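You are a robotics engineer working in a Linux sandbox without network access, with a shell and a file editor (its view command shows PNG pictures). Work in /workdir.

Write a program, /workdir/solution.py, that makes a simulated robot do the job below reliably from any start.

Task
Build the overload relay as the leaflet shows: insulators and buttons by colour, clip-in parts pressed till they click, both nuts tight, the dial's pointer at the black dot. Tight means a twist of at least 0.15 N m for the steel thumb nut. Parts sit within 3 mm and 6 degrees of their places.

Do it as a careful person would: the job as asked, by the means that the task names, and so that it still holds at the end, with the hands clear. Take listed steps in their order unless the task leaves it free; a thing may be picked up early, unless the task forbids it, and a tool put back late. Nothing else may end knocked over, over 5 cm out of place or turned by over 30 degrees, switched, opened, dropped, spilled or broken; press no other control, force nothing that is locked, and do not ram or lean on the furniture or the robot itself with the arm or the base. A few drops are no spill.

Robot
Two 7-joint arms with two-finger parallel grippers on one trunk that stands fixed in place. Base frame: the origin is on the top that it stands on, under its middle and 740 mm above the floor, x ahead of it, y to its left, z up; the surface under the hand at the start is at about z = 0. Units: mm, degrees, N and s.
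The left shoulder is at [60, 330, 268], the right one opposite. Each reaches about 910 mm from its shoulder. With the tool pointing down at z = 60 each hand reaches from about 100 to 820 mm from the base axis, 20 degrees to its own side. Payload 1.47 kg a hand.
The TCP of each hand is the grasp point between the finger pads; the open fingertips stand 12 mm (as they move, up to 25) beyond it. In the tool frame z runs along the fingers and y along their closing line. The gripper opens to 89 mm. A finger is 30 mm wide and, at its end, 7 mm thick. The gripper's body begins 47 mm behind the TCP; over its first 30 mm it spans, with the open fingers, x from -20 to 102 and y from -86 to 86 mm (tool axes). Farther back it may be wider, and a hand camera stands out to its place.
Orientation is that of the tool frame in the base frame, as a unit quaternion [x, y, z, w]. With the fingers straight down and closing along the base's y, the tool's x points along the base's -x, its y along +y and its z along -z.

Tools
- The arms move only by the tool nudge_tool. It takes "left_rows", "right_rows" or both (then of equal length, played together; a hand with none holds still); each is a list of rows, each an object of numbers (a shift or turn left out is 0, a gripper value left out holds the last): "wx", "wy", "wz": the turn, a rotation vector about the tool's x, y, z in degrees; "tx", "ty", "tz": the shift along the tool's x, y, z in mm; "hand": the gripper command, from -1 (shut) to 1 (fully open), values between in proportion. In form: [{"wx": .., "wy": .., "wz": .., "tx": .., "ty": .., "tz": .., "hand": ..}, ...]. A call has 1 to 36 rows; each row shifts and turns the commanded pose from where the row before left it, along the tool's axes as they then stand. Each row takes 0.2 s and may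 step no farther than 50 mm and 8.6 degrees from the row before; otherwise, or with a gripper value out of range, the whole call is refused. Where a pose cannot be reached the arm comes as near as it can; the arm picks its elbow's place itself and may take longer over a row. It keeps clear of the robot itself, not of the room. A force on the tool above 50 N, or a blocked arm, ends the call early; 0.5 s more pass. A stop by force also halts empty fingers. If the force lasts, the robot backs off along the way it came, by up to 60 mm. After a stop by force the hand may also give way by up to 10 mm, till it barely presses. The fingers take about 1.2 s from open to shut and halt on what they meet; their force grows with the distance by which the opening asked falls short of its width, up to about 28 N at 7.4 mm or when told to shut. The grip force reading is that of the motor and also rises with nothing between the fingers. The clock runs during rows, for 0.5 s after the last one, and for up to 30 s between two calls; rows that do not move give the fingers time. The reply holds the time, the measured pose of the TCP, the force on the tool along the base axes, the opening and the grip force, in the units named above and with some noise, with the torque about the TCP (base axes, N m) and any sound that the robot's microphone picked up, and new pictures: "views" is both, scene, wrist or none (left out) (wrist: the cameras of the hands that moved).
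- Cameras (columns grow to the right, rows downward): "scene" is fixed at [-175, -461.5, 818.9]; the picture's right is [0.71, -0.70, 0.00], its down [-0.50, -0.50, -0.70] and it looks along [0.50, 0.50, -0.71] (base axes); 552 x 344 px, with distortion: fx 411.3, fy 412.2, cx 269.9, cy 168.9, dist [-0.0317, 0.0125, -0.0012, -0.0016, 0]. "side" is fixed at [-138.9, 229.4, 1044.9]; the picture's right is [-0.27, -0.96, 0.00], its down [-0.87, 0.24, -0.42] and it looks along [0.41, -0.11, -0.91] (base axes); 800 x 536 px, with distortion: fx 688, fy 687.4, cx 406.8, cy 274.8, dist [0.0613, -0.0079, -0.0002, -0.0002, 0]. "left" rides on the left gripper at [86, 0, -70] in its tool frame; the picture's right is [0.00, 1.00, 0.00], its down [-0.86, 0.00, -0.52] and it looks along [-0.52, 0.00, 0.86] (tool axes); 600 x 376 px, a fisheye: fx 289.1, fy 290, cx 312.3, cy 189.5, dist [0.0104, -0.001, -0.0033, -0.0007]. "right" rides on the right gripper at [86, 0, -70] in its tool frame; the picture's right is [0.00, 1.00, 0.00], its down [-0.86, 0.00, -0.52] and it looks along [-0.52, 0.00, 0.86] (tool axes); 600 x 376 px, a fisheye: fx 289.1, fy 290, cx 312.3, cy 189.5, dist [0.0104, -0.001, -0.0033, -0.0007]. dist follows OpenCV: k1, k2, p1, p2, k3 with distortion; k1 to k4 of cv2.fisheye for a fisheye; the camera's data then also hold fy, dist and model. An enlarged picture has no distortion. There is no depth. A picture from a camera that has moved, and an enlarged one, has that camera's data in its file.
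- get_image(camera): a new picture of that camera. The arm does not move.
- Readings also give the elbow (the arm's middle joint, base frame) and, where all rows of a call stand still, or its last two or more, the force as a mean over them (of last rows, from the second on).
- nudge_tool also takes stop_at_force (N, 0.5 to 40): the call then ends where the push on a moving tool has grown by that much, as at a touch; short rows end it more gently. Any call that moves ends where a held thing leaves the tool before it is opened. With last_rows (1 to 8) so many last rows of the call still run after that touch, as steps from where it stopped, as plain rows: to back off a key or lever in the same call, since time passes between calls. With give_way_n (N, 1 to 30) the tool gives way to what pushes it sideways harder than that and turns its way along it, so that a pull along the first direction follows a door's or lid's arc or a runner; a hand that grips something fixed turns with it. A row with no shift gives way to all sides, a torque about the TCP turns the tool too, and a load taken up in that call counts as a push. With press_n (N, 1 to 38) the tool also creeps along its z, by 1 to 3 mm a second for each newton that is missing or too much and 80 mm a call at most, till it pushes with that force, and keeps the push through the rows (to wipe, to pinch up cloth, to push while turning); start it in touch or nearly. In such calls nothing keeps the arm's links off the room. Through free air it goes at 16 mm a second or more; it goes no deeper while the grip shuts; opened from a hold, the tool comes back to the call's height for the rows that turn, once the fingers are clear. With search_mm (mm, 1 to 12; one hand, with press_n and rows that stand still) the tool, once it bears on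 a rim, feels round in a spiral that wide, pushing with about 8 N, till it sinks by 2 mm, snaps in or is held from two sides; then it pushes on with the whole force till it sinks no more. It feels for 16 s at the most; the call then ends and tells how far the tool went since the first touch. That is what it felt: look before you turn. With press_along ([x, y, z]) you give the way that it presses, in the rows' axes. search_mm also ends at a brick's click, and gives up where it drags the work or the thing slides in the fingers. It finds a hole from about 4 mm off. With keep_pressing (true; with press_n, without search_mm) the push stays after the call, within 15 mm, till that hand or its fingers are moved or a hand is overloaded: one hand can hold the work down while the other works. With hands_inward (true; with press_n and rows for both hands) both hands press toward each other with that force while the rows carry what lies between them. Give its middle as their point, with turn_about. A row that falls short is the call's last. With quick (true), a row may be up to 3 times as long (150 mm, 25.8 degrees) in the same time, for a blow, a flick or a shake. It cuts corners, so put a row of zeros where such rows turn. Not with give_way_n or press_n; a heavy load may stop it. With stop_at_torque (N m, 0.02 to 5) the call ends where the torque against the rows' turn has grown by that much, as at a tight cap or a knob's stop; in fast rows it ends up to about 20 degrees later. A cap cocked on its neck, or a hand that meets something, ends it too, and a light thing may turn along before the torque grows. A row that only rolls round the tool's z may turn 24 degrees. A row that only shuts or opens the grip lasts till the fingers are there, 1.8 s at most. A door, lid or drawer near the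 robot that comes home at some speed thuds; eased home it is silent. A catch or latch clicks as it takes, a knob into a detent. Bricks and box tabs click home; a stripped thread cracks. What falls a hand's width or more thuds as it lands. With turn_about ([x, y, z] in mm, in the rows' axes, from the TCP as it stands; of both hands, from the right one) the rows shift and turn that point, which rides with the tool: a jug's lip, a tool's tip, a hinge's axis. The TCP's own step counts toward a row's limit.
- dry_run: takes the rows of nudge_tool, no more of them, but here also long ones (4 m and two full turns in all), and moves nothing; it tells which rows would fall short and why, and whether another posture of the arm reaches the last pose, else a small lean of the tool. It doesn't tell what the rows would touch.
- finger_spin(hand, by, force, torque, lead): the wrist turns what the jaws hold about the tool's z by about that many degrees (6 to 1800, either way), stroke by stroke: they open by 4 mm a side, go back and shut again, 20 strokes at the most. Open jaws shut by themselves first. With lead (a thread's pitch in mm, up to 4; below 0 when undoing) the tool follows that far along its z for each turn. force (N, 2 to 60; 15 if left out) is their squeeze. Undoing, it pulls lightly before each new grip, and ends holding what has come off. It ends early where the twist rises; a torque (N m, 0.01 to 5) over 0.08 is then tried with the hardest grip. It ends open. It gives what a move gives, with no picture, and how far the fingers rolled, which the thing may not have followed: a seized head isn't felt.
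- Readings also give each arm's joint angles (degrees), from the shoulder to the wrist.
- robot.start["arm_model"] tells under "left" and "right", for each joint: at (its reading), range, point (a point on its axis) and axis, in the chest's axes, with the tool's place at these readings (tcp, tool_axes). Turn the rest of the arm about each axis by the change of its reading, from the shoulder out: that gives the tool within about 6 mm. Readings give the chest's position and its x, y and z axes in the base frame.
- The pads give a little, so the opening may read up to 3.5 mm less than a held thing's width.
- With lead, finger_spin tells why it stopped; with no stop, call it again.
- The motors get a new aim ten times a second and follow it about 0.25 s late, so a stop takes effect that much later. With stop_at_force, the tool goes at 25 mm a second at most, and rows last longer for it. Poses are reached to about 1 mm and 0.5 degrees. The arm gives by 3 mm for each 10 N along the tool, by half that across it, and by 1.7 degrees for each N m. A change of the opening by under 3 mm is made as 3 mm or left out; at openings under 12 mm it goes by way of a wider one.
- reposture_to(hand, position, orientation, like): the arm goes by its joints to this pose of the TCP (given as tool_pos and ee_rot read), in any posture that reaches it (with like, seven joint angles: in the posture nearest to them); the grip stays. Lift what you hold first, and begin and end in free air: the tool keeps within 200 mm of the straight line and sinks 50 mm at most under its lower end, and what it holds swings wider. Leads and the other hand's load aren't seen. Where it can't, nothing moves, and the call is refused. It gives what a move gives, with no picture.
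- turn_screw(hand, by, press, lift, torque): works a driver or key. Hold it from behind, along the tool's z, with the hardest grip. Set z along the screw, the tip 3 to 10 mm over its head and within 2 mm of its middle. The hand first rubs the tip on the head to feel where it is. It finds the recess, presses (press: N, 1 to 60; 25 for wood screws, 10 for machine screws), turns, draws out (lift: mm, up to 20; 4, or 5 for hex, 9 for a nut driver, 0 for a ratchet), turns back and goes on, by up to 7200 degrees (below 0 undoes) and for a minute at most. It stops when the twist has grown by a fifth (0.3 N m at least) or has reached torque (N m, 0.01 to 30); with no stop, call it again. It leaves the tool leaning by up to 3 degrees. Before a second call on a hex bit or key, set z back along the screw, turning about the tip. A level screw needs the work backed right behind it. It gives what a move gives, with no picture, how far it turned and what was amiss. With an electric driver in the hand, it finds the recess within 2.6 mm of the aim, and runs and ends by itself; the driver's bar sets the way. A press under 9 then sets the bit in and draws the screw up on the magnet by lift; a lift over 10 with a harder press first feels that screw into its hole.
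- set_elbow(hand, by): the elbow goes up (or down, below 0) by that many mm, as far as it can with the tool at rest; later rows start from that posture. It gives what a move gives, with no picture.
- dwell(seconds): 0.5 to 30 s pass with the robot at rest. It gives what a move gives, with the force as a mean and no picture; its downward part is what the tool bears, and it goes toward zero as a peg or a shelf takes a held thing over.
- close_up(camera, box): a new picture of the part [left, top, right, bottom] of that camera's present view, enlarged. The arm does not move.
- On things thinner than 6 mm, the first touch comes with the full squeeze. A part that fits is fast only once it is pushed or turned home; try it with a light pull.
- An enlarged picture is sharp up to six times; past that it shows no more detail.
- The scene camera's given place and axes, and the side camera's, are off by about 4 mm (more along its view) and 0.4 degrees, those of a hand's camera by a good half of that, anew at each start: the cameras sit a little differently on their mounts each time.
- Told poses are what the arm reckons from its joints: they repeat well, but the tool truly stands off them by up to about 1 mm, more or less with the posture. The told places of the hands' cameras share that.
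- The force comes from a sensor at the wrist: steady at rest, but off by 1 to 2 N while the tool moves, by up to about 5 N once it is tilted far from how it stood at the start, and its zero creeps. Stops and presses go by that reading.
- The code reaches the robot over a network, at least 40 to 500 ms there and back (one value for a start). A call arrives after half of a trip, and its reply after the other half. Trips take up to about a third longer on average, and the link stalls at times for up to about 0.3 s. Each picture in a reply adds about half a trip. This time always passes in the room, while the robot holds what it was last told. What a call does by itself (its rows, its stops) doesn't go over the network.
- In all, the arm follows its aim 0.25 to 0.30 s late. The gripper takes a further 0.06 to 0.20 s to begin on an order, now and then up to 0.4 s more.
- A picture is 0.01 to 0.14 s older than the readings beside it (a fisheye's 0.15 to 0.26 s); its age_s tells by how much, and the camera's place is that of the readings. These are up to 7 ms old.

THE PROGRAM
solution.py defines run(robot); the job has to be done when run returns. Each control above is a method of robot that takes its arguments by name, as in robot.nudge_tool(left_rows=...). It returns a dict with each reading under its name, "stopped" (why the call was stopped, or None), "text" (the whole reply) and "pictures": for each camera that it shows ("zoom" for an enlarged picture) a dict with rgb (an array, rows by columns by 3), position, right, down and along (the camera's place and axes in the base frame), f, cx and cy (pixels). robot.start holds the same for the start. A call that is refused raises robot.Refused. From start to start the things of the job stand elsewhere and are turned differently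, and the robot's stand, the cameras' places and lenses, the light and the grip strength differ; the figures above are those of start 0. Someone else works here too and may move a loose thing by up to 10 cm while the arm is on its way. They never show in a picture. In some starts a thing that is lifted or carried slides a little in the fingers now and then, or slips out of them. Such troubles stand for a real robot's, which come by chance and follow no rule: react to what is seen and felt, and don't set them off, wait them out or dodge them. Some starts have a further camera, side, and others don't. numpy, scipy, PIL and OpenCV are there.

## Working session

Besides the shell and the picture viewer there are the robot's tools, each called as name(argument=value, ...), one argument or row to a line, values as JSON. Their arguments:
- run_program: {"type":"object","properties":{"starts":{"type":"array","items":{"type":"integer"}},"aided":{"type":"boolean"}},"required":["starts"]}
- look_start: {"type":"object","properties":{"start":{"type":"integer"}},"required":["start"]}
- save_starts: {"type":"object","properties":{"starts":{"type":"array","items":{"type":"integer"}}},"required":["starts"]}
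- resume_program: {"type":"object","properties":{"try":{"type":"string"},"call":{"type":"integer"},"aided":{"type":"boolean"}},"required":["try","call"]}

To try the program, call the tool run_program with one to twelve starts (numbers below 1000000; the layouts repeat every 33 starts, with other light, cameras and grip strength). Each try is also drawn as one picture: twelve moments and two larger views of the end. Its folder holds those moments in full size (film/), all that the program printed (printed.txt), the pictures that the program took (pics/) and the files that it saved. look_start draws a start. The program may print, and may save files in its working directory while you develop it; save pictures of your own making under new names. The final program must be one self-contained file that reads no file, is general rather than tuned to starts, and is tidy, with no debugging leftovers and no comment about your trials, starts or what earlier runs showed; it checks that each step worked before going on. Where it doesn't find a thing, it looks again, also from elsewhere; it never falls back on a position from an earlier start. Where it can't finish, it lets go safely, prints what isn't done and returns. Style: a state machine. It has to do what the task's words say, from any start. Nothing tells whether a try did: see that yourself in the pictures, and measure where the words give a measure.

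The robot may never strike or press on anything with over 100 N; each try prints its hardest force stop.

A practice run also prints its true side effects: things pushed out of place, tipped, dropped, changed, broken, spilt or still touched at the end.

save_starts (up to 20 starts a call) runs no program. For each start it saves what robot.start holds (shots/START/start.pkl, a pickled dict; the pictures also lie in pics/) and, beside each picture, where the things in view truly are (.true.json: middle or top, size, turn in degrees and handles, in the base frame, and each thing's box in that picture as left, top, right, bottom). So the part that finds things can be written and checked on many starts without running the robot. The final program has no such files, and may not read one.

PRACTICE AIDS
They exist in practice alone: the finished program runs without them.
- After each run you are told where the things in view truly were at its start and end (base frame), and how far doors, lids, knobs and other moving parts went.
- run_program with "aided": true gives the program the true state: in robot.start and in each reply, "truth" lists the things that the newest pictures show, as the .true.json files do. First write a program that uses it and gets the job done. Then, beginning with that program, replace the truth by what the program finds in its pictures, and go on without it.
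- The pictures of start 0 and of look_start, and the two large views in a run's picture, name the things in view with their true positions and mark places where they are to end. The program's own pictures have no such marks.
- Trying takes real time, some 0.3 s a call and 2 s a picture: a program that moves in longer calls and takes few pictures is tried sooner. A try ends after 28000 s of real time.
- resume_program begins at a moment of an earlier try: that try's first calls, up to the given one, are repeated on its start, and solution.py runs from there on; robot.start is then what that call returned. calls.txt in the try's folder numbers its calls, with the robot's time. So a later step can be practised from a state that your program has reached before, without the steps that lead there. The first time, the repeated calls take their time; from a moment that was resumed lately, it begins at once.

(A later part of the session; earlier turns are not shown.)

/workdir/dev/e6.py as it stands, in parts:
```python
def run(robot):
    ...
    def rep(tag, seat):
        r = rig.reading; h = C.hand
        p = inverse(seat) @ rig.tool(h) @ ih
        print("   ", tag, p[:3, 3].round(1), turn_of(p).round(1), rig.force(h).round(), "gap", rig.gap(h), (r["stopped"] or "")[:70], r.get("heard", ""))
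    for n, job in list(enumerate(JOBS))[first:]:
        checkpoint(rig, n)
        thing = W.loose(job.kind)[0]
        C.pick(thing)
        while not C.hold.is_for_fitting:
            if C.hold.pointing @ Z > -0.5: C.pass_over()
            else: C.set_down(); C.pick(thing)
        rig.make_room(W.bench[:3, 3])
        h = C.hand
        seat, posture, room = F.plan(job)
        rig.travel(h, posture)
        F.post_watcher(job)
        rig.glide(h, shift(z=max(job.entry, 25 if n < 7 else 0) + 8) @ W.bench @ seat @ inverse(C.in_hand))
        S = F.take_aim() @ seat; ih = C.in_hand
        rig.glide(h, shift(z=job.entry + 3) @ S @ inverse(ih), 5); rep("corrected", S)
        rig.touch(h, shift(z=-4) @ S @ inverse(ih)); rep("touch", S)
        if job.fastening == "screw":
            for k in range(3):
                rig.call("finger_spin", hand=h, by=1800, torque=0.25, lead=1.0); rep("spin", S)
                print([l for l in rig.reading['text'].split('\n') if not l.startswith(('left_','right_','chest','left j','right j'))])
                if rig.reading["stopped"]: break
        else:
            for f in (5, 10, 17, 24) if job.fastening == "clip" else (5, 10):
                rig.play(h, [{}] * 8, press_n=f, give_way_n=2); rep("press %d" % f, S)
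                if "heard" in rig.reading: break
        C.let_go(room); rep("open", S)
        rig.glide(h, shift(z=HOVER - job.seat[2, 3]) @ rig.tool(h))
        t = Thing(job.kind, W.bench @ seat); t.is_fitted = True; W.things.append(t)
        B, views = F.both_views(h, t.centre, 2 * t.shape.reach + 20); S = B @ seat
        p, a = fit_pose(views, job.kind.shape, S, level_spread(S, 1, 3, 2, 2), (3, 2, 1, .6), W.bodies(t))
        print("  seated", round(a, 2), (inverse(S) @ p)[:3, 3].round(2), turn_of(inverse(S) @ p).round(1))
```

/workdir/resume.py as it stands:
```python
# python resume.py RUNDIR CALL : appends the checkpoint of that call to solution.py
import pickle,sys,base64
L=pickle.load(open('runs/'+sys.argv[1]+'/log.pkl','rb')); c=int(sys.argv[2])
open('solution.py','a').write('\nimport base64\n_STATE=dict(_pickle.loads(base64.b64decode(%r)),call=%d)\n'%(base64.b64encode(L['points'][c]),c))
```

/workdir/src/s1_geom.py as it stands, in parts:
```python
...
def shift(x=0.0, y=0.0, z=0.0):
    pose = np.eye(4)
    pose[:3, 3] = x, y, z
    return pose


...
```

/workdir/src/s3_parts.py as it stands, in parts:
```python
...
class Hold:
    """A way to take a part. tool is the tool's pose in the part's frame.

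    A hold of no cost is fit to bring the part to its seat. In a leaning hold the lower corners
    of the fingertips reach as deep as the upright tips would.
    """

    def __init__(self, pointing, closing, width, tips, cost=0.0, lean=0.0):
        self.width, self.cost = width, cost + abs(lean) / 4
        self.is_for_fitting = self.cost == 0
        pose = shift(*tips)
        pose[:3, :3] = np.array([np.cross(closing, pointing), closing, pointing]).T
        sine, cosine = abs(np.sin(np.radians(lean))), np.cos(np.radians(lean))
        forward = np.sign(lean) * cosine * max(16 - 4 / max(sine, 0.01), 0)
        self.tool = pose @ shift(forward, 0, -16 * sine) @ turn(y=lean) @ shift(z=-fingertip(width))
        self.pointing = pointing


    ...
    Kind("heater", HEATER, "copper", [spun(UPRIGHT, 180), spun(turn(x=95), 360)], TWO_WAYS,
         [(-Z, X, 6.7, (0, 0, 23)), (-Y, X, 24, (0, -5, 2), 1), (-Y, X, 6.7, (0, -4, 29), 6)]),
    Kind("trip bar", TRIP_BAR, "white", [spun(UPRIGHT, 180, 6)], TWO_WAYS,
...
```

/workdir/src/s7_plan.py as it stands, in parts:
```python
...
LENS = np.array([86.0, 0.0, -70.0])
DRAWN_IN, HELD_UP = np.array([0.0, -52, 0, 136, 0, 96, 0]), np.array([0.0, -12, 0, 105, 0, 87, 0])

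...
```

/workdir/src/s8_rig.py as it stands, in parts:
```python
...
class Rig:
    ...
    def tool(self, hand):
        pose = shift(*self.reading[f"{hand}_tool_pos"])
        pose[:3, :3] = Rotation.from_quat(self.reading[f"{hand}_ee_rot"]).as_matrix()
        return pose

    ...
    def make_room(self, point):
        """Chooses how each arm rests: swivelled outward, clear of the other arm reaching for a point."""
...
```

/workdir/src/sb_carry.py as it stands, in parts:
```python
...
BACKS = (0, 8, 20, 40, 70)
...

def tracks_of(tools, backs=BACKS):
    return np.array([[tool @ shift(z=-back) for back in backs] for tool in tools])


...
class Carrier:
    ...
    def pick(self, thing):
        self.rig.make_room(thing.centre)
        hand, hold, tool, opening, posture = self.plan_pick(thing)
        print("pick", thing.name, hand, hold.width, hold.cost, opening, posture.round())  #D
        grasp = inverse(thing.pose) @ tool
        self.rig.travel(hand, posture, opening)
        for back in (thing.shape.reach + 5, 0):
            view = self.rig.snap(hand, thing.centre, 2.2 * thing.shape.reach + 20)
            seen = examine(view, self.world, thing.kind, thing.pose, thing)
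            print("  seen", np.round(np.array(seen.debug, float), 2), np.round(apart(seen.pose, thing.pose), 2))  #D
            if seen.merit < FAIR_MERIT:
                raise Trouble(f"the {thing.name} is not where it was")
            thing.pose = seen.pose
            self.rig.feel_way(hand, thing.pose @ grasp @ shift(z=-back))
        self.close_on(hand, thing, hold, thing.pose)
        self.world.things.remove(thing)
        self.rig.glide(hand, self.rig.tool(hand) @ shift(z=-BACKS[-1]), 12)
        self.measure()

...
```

```bash
cd /workdir && python - <<'EOF'
s=open('src/s3_parts.py').read()
s=s.replace('''    A hold of no cost is fit to bring the part to its seat. In a leaning hold the lower corners
    of the fingertips reach as deep as the upright tips would.
''','''    A hold of no cost serves to fit the part, unless it leans far. In a leaning hold the lower
    corners of the fingertips reach as deep as the upright tips would.
''')
s=s.replace("self.is_for_fitting = self.cost == 0","self.is_for_fitting = cost == 0 and abs(lean) < 15")
s=s.replace("        self.pointing = pointing\n","        self.pointing, self.backward = pointing, -pointing @ self.tool[:3, :3] if abs(lean) < 15 else -Z\n")
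s=s.replace("(-Y, X, 6.7, (0, -4, 29), 6)]","(-Y, X, 6.7, (0, -4, 29), 6), (-Y, Z, 44, (0, -4, 22), 7)]")
s=s.replace("cost + abs(lean) / 4","cost + abs(lean) / 3")
s=s.replace("        self.pointing, self.backward = pointing, -pointing @ self.tool[:3, :3] if abs(lean) < 15 else -Z\n","")
s=s.replace("self.width, self.cost = width,","self.pointing, self.width, self.cost = pointing, width,")
open('src/s3_parts.py','w').write(s)
s=open('src/s7_plan.py').read().replace("np.array([0.0, -12, 0, 105, 0, 87, 0])","np.array([0.0, 6, 0, 112, 0, 95, 0])"); open('src/s7_plan.py','w').write(s)
s=open('src/sb_carry.py').read()
s=s.replace('''def tracks_of(tools, backs=BACKS):
    return np.array([[tool @ shift(z=-back) for back in backs] for tool in tools])
''','''def backed_off(tool, way):
    """A tool comes and goes along its axis, or straight down and up if it hardly leans."""
    return shift(z=way) @ tool if tool[2, 2] < -0.95 else tool @ shift(z=-way)


def tracks_of(tools, backs=BACKS):
    return np.array([[backed_off(tool, way) for way in backs] for tool in tools])
''')
s=s.replace("thing.pose @ grasp @ shift(z=-back)","backed_off(thing.pose @ grasp, back)").replace("self.rig.tool(hand) @ shift(z=-BACKS[-1])","backed_off(self.rig.tool(hand), BACKS[-1])")
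open('src/sb_carry.py','w').write(s)
s=open('dev/e6.py').read()
s=s.replace('''        while not C.hold.is_for_fitting:
''','''        for _ in range(2):
            if C.hold.is_for_fitting and (job.fastening != "screw" or C.hold.cost == 0): break
''').replace("        rig.make_room(W.bench[:3, 3])\n","").replace("press_n=f, give_way_n=2","press_n=f, give_way_n=2, press_along=(-rig.tool(h)[2, :3]).tolist()")
open('dev/e6.py','w').write(s)
EOF
sh mk.sh dev/e6.py && python resume.py 020_start1 585; cd dev; (python t21.py $(seq 0 2 32) > /tmp/e.txt &  python t21.py $(seq 1 2 32) > /tmp/o.txt; wait); sort -n /tmp/e.txt /tmp/o.txt | sed "s/ r7.0//g; s/'//g"
```

```text
0 3s [contact block c12]
1 3s [red insulator c4, thumb nut c4]
2 3s [red insulator c4, cover c4]
3 6s [heater c6, FAIL heater [ 171. -283.    4.], copper pin c4, thumb nut c4, thumb nut c4]
4 5s [heater c10, heater c1 r2.0, trip bar c4, yellow insulator c8, blue insulator c4, thumb nut c4, thumb nut c4]
5 3s [contact block c5]
6 4s [heater c6 r3.5, FAIL contact block [457. 169.   5.], yellow insulator c4, FAIL thumb nut [  52. -255.   -1.]]
7 3s [FAIL heater [502. 210.   5.], thumb nut c4]
8 6s [heater c5, red insulator c4, yellow insulator c4, blue insulator c4, thumb nut c12]
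9 4s [heater c1 r3.5, blue insulator c9 r2.0]
10 4s [trip bar c4, contact block c12, blue insulator c9]
11 3s [contact block c1 r3.5, thumb nut c4]
12 4s [contact block c8, thumb nut c4, thumb nut c4]
13 3s [trip bar c4]
14 3s [FAIL heater [617. 348.   5.], contact block c5]
15 4s [heater c5, trip bar c4, yellow insulator c4, blue insulator c4, thumb nut c8, thumb nut c8]
16 3s [red insulator c4, yellow insulator c4]
17 3s [red insulator c4, thumb nut c4]
18 3s [thumb nut c4]
19 3s []
20 3s [heater c9, heater c5 r2.0, thumb nut c4]
21 3s [trip bar c8 r3.5, thumb nut c8]
22 2s [heater c1 r2.0]
23 2s [heater c9, trip bar c8 r3.5]
24 5s [heater c6, FAIL red insulator [ 191. -246.    2.], thumb nut c4]
25 3s [FAIL heater [534. 156.   6.], contact block c5, yellow insulator c4]
26 3s [trip bar c4, contact block c1 r3.5, thumb nut c8]
27 3s [heater c5, blue insulator c4]
28 4s [thumb nut c4, thumb nut c4 r3.5]
29 3s [thumb nut c4, thumb nut c4]
30 3s [heater c5 r3.5, yellow insulator c5, thumb nut c4]
31 4s [heater c1 r3.5, heater c5, heater c5, trip bar c4, blue insulator c8, thumb nut c4, thumb nut c4]
32 3s [heater c5, contact block c5, yellow insulator c4, cover c4, thumb nut c4]
```

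resume_program(
  try="020_start1",
  call=585,
  aided=true,
)

```text
start 1: the program ran to its end; ended at 878 s after 37 calls; force stops 0; side effects: none; picture: runs/023_start1/film.png
truly, at the start (base frame, mm): red insulator middle [120.0, -226.0, 5.0], turned 72.0 degrees; yellow insulator middle [194.0, -323.0, 5.0], turned -121.0 degrees; blue insulator middle [121.0, -154.0, 5.0], turned -161.0 degrees; red phase barrier middle [379.0, 242.0, 18.0], turned -88.0 degrees; red phase barrier middle [380.0, 198.0, 18.0], turned -88.0 degrees; white trip bar middle [435.0, 89.0, -3.0], turned -56.0 degrees; grey relay cover middle [485.0, -419.0, 13.0], turned -115.0 degrees; bimetal heater middle [166.0, 66.0, 2.0], turned 113.0 degrees; copper pin middle [275.0, -225.0, 28.0], turned -88.0 degrees; bimetal heater middle [410.0, -140.0, 2.0], turned -77.0 degrees; copper pin middle [277.0, -269.0, 28.0], turned -88.0 degrees; bimetal heater middle [121.0, -109.0, 2.0], turned -56.0 degrees; copper pin middle [278.0, -313.0, 28.0], turned -88.0 degrees; grey contact block middle [501.0, 297.0, 5.0], turned 28.0 degrees; steel thumb nut middle [191.0, -475.0, 0.0], turned -131.0 degrees; steel thumb nut middle [365.0, -354.0, 0.0], turned -53.0 degrees
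truly, at the end (base frame, mm): red insulator middle [263.0, -34.0, 41.0], turned 90.0 degrees; yellow insulator middle [265.0, -74.0, 41.0], turned 92.0 degrees; blue insulator middle [121.0, -154.0, 5.0], turned -161.0 degrees; red phase barrier middle [301.0, -53.0, 25.0], turned 92.0 degrees; red phase barrier middle [303.0, -93.0, 25.0], turned 92.0 degrees; white trip bar middle [301.0, -72.0, 48.0], turned -88.0 degrees; grey relay cover middle [485.0, -419.0, 13.0], turned -115.0 degrees; bimetal heater middle [301.0, -73.0, 31.0], turned 92.0 degrees; copper pin middle [263.0, -34.0, 36.0], turned 107.0 degrees; bimetal heater middle [300.0, -33.0, 31.0], turned 92.0 degrees; copper pin middle [265.0, -74.0, 36.0], turned 107.0 degrees; bimetal heater middle [303.0, -113.0, 31.0], turned -88.0 degrees; copper pin middle [266.0, -114.0, 36.0], turned 16.0 degrees; grey contact block middle [342.0, -73.0, 38.0], turned -88.0 degrees; steel thumb nut middle [191.0, -475.0, 0.0], turned -131.0 degrees; steel thumb nut middle [365.0, -354.0, 0.0], turned -53.0 degrees
~^^^^^^^^^^^^^^^^^^^^^^^^^^^^^^^^^^^^^^^^^^^^^^^^^^
  File "solution.py", line 1096, in glide
    if self.move(hand, goal, pace):
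       ~~~~~~~~~^^^^^^^^^^^^^^^^^^
  File "solution.py", line 1092, in move
    raise Trouble(f"the {hand} hand fell short")
<run_path>.Trouble: the left hand fell short
```

```bash
cd /workdir && grep -v "aim 1\|^ \|^$\|seen" runs/023_start1/log.txt | cut -c1-430 | head -120
```

```text
[586] CHECKPOINT 11
[586] pick yellow insulator left 12.8 0.0 26.8 [ 79.  43.   0.  59.  -0.  77. 123.]
[601]   gap 12.7 12.8
[604]   in hand 0.88 [-1.04  0.8   1.45] [ 0.4  0.9 -0. ]
[613]   fixture left 0.82 [-0.81  0.64 -0.97] [ 0.12 -0.05 -0.13]
[614]   fixture right 0.89 [-0.69 -0.08 -0.46] [-0.15  0.1  -0.02]
[616]   aim 2 [0.8, 1.0] [ 0.69 -0.3  -0.62] [ 0.  -1.9  0. ]
[617]     corrected [-0.5 -0.1 37. ] [-0.1 -0.   0.3] [-0. -0. -1.] gap 12.7  
[618]     touch [0.2 0.1 0.1] [-0.1 -0.   0.2] [-0. -1. -0.] gap 12.7 stopped in row 14 (left hand): the force on the tool changed by as muc 
[619]     press 5 [0.2 0.3 0.1] [-0.1  0.1  0.2] [ 0. -0.  5.] gap 12.7  
[620]     press 10 [0.1 0.6 0.1] [0.1 0.1 0.2] [-1.  0. 10.] gap 12.7  
[621]     open [0.1 0.2 0. ] [0.1 0.1 0.2] [-0. -1. -1.] gap 22.8  
[622] Traceback (most recent call last):
<run_path>.Trouble: the left hand fell short
[622] real 63 s, cpu 2 s, calls 622, pictures 7
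```

```bash
cd /workdir && wc -l src/*.py dev/*.py && cat mk.sh && cat dev/e6.py && cat dev/harness.py && cat resume.py
```

```text
    87 src/s1_geom.py
   141 src/s2_shape.py
   103 src/s3_models.py
    98 src/s3_parts.py
   126 src/s4_vision.py
   136 src/s5_find.py
    84 src/s6_arm.py
   247 src/s7_plan.py
   219 src/s8_rig.py
   179 src/s9_sight.py
   122 src/sa_scout.py
   178 src/sb_carry.py
    67 src/sc_fit.py
    67 dev/base.py
    14 dev/e1.py
    26 dev/e2.py
    42 dev/e3.py
     7 dev/e4.py
    22 dev/e5.py
    44 dev/e6.py
    24 dev/e7.py
    13 dev/fake.py
    73 dev/harness.py
    11 dev/pic.py
    15 dev/recal.py
    13 dev/t1.py
    10 dev/t10.py
    32 dev/t11.py
    13 dev/t12.py
    15 dev/t13.py
    21 dev/t14.py
    25 dev/t15.py
    15 dev/t16.py
     7 dev/t17.py
    19 dev/t18.py
    15 dev/t19.py
    24 dev/t2.py
     9 dev/t20.py
    26 dev/t21.py
    20 dev/t22.py
    27 dev/t3.py
    16 dev/t4.py
    42 dev/t5.py
    22 dev/t6.py
    28 dev/t7.py
    14 dev/t8.py
    22 dev/t9.py
    14 dev/tools.py
    37 dev/tri.py
     8 dev/truth.py
    55 dev/vt.py
  2694 total
#!/bin/sh
# dev build: sh mk.sh [extra files]
cat src/s*.py "$@" dev/harness.py > solution.py && python -m py_compile solution.py
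def run(robot):
    rig = Rig(robot); scout = Scout(rig); W = rig.world; first = 0
    if _STATE: first = restore(rig, scout)
    else:
        scout.rise(); scout.find_bench(); hand = scout.find_leaflet()
        scout.calibrate(hand); scout.calibrate(other_hand(hand))
        scout.expect_stocked_parts()
        scout.survey(lambda: all(len([t for t in W.loose(k) if t.merit > GOOD_MERIT]) >= sum(j.kind is k for j in JOBS) for k in KINDS.values()))
    C = Carrier(rig, scout); F = Fitter(rig, C)
    def rep(tag, seat):
        r = rig.reading; h = C.hand
        p = inverse(seat) @ rig.tool(h) @ ih
        print("   ", tag, p[:3, 3].round(1), turn_of(p).round(1), rig.force(h).round(), "gap", rig.gap(h), (r["stopped"] or "")[:70], r.get("heard", ""))
    for n, job in list(enumerate(JOBS))[first:]:
        checkpoint(rig, n)
        thing = W.loose(job.kind)[0]
        C.pick(thing)
        for _ in range(2):
            if C.hold.is_for_fitting and (job.fastening != "screw" or C.hold.cost == 0): break
            if C.hold.pointing @ Z > -0.5: C.pass_over()
            else: C.set_down(); C.pick(thing)
        h = C.hand
        seat, posture, room = F.plan(job)
        rig.travel(h, posture)
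        F.post_watcher(job)
        rig.glide(h, shift(z=max(job.entry, 25 if n < 7 else 0) + 8) @ W.bench @ seat @ inverse(C.in_hand))
        S = F.take_aim() @ seat; ih = C.in_hand
        rig.glide(h, shift(z=job.entry + 3) @ S @ inverse(ih), 5); rep("corrected", S)
        rig.touch(h, shift(z=-4) @ S @ inverse(ih)); rep("touch", S)
        if job.fastening == "screw":
            for k in range(3):
                rig.call("finger_spin", hand=h, by=1800, torque=0.25, lead=1.0); rep("spin", S)
                print([l for l in rig.reading['text'].split('\n') if not l.startswith(('left_','right_','chest','left j','right j'))])
                if rig.reading["stopped"]: break
        else:
            for f in (5, 10, 17, 24) if job.fastening == "clip" else (5, 10):
                rig.play(h, [{}] * 8, press_n=f, give_way_n=2, press_along=(-rig.tool(h)[2, :3]).tolist()); rep("press %d" % f, S)
                if "heard" in rig.reading: break
        C.let_go(room); rep("open", S)
        rig.glide(h, shift(z=HOVER - job.seat[2, 3]) @ rig.tool(h))
        t = Thing(job.kind, W.bench @ seat); t.is_fitted = True; W.things.append(t)
        B, views = F.both_views(h, t.centre, 2 * t.shape.reach + 20); S = B @ seat
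        p, a = fit_pose(views, job.kind.shape, S, level_spread(S, 1, 3, 2, 2), (3, 2, 1, .6), W.bodies(t))
        print("  seated", round(a, 2), (inverse(S) @ p)[:3, 3].round(2), turn_of(inverse(S) @ p).round(1))


# ---- development harness
import pickle as _pickle, time as _time, traceback as _tb, sys as _sys
np.set_printoptions(suppress=True, linewidth=170)
_LOG = {"calls": [], "views": []}
class _Recorder:
    def __init__(self, robot):
        self._robot = robot; self.start = robot.start; self.Refused = robot.Refused
    def __getattr__(self, name):
        def method(**k):
            t = _time.time()
            self._n = self.__dict__.get("_n", 0) + 1
            if self._n > (700 if _STATE else 1900): raise SystemError("call cap")
            try: r = getattr(self._robot, name)(**k)
            except self.Refused as e:
                print("REFUSED", name, e, np.round(k.get("like", 0))); _LOG.setdefault("refused", []).append((len(_LOG["calls"]), name, k)); raise
            _LOG["calls"].append((name, k, {a: b for a, b in r.items() if a != "pictures"}, _time.time() - t))
            if "zoom" in r.get("pictures", {}):
                _LOG["pic"] = {a: b for a, b in r["pictures"]["zoom"].items() if a != "rgb"}
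            return r
        return method
_snap = Rig.snap
def _logged_snap(self, hand, *a, **k):
    v = _snap(self, hand, *a, **k)
    _LOG["views"].append(dict(call=len(_LOG["calls"]), pic=_LOG["pic"], hand=hand, tool=v.tool, gap=self.gap(hand), mount=self.mounts[hand].copy(),
                              balls=v.arm_balls, white=v.white, by=_sys._getframe(1).f_code.co_name, bench=self.world.bench,
                              things=[(t.name, t.pose) for t in self.world.things]))
    v.meta = _LOG["views"][-1]; v.meta["hands"] = [(self.gap(h), self.tool(h)) for h in HANDS]
    _LOG["leaflet"] = [p for _, p in self.world.leaflet]; _LOG["bench"] = self.world.bench; _LOG["mounts"] = self.mounts
    return v
Rig.snap = _logged_snap
_fit_pose = fit_pose
def fit_pose(views, shape, pose, *a, **k):
    r = _fit_pose(views, shape, pose, *a, **k)
    name = next((k.name for k in KINDS.values() if k.shape is shape), "fixture")
    for v in views:
        v.meta.setdefault("fits", []).append((name, r[0], pose, r[1])); v.meta["camera"] = v.camera
    return r
def checkpoint(rig, tag):
    W = rig.world
    _LOG.setdefault("points", {})[len(_LOG["calls"])] = _pickle.dumps(dict(tag=tag, start=_LOG["start"], mounts=rig.mounts, whites=rig.whites, rests=rig.rests, bench=W.bench,
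        leaflet=[p for _, p in W.leaflet], things=[(t.name, t.pose, t.merit, t.is_fitted) for t in W.things]))
    print("CHECKPOINT", tag)
def restore(rig, scout):
    S = _STATE; W = rig.world
    rig.mounts, rig.whites, rig.rests = S["mounts"], S["whites"], S["rests"]; scout.set_bench(S["bench"]); W.leaflet = [(LEAFLET, p) for p in S["leaflet"]]
    for n, p, m, f in S["things"]:
        W.things.append(Thing(KINDS[n], p, m)); W.things[-1].is_fitted = f
    rig.pause()
    return S["tag"]
_STATE = None
_print = print
def print(*a, **k):
    with open("log.txt", "a") as f: _print("[%d]" % len(_LOG["calls"]), *a, **k, file=f)
def say(*a):
    print(*a); _print("[%d]" % len(_LOG["calls"]), *a)
_run = run
def run(robot):
    t = _time.time(); c = _time.process_time()
    rec = _Recorder(robot)
    if _STATE:
        _LOG["start"] = _STATE["start"]; _LOG["calls"] += [("old", {}, {}, 0)] * _STATE["call"]
        rec.start = dict(_LOG["start"], pictures={h: dict(p, rgb=np.zeros((376, 600, 3), np.uint8)) for h, p in _LOG["start"]["pictures"].items()})
    else:
        _LOG["start"] = dict(robot.start, truth=None, text=None, pictures={h: dict(robot.start["pictures"][h], rgb=None) for h in HANDS})
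    try:
        _run(rec)
    except Exception:
        print(_tb.format_exc()); _print(_tb.format_exc()[-300:])
    finally:
        _pickle.dump(_LOG, open("log.pkl", "wb"))
        print("real %.0f s, cpu %.0f s, calls %d, pictures %d" % (_time.time() - t, _time.process_time() - c, len(_LOG["calls"]), len(_LOG["views"])))
# python resume.py RUNDIR CALL : appends the checkpoint of that call to solution.py
import pickle,sys,base64
L=pickle.load(open('runs/'+sys.argv[1]+'/log.pkl','rb')); c=int(sys.argv[2])
open('solution.py','a').write('\nimport base64\n_STATE=dict(_pickle.loads(base64.b64decode(%r)),call=%d)\n'%(base64.b64encode(L['points'][c]),c))
```

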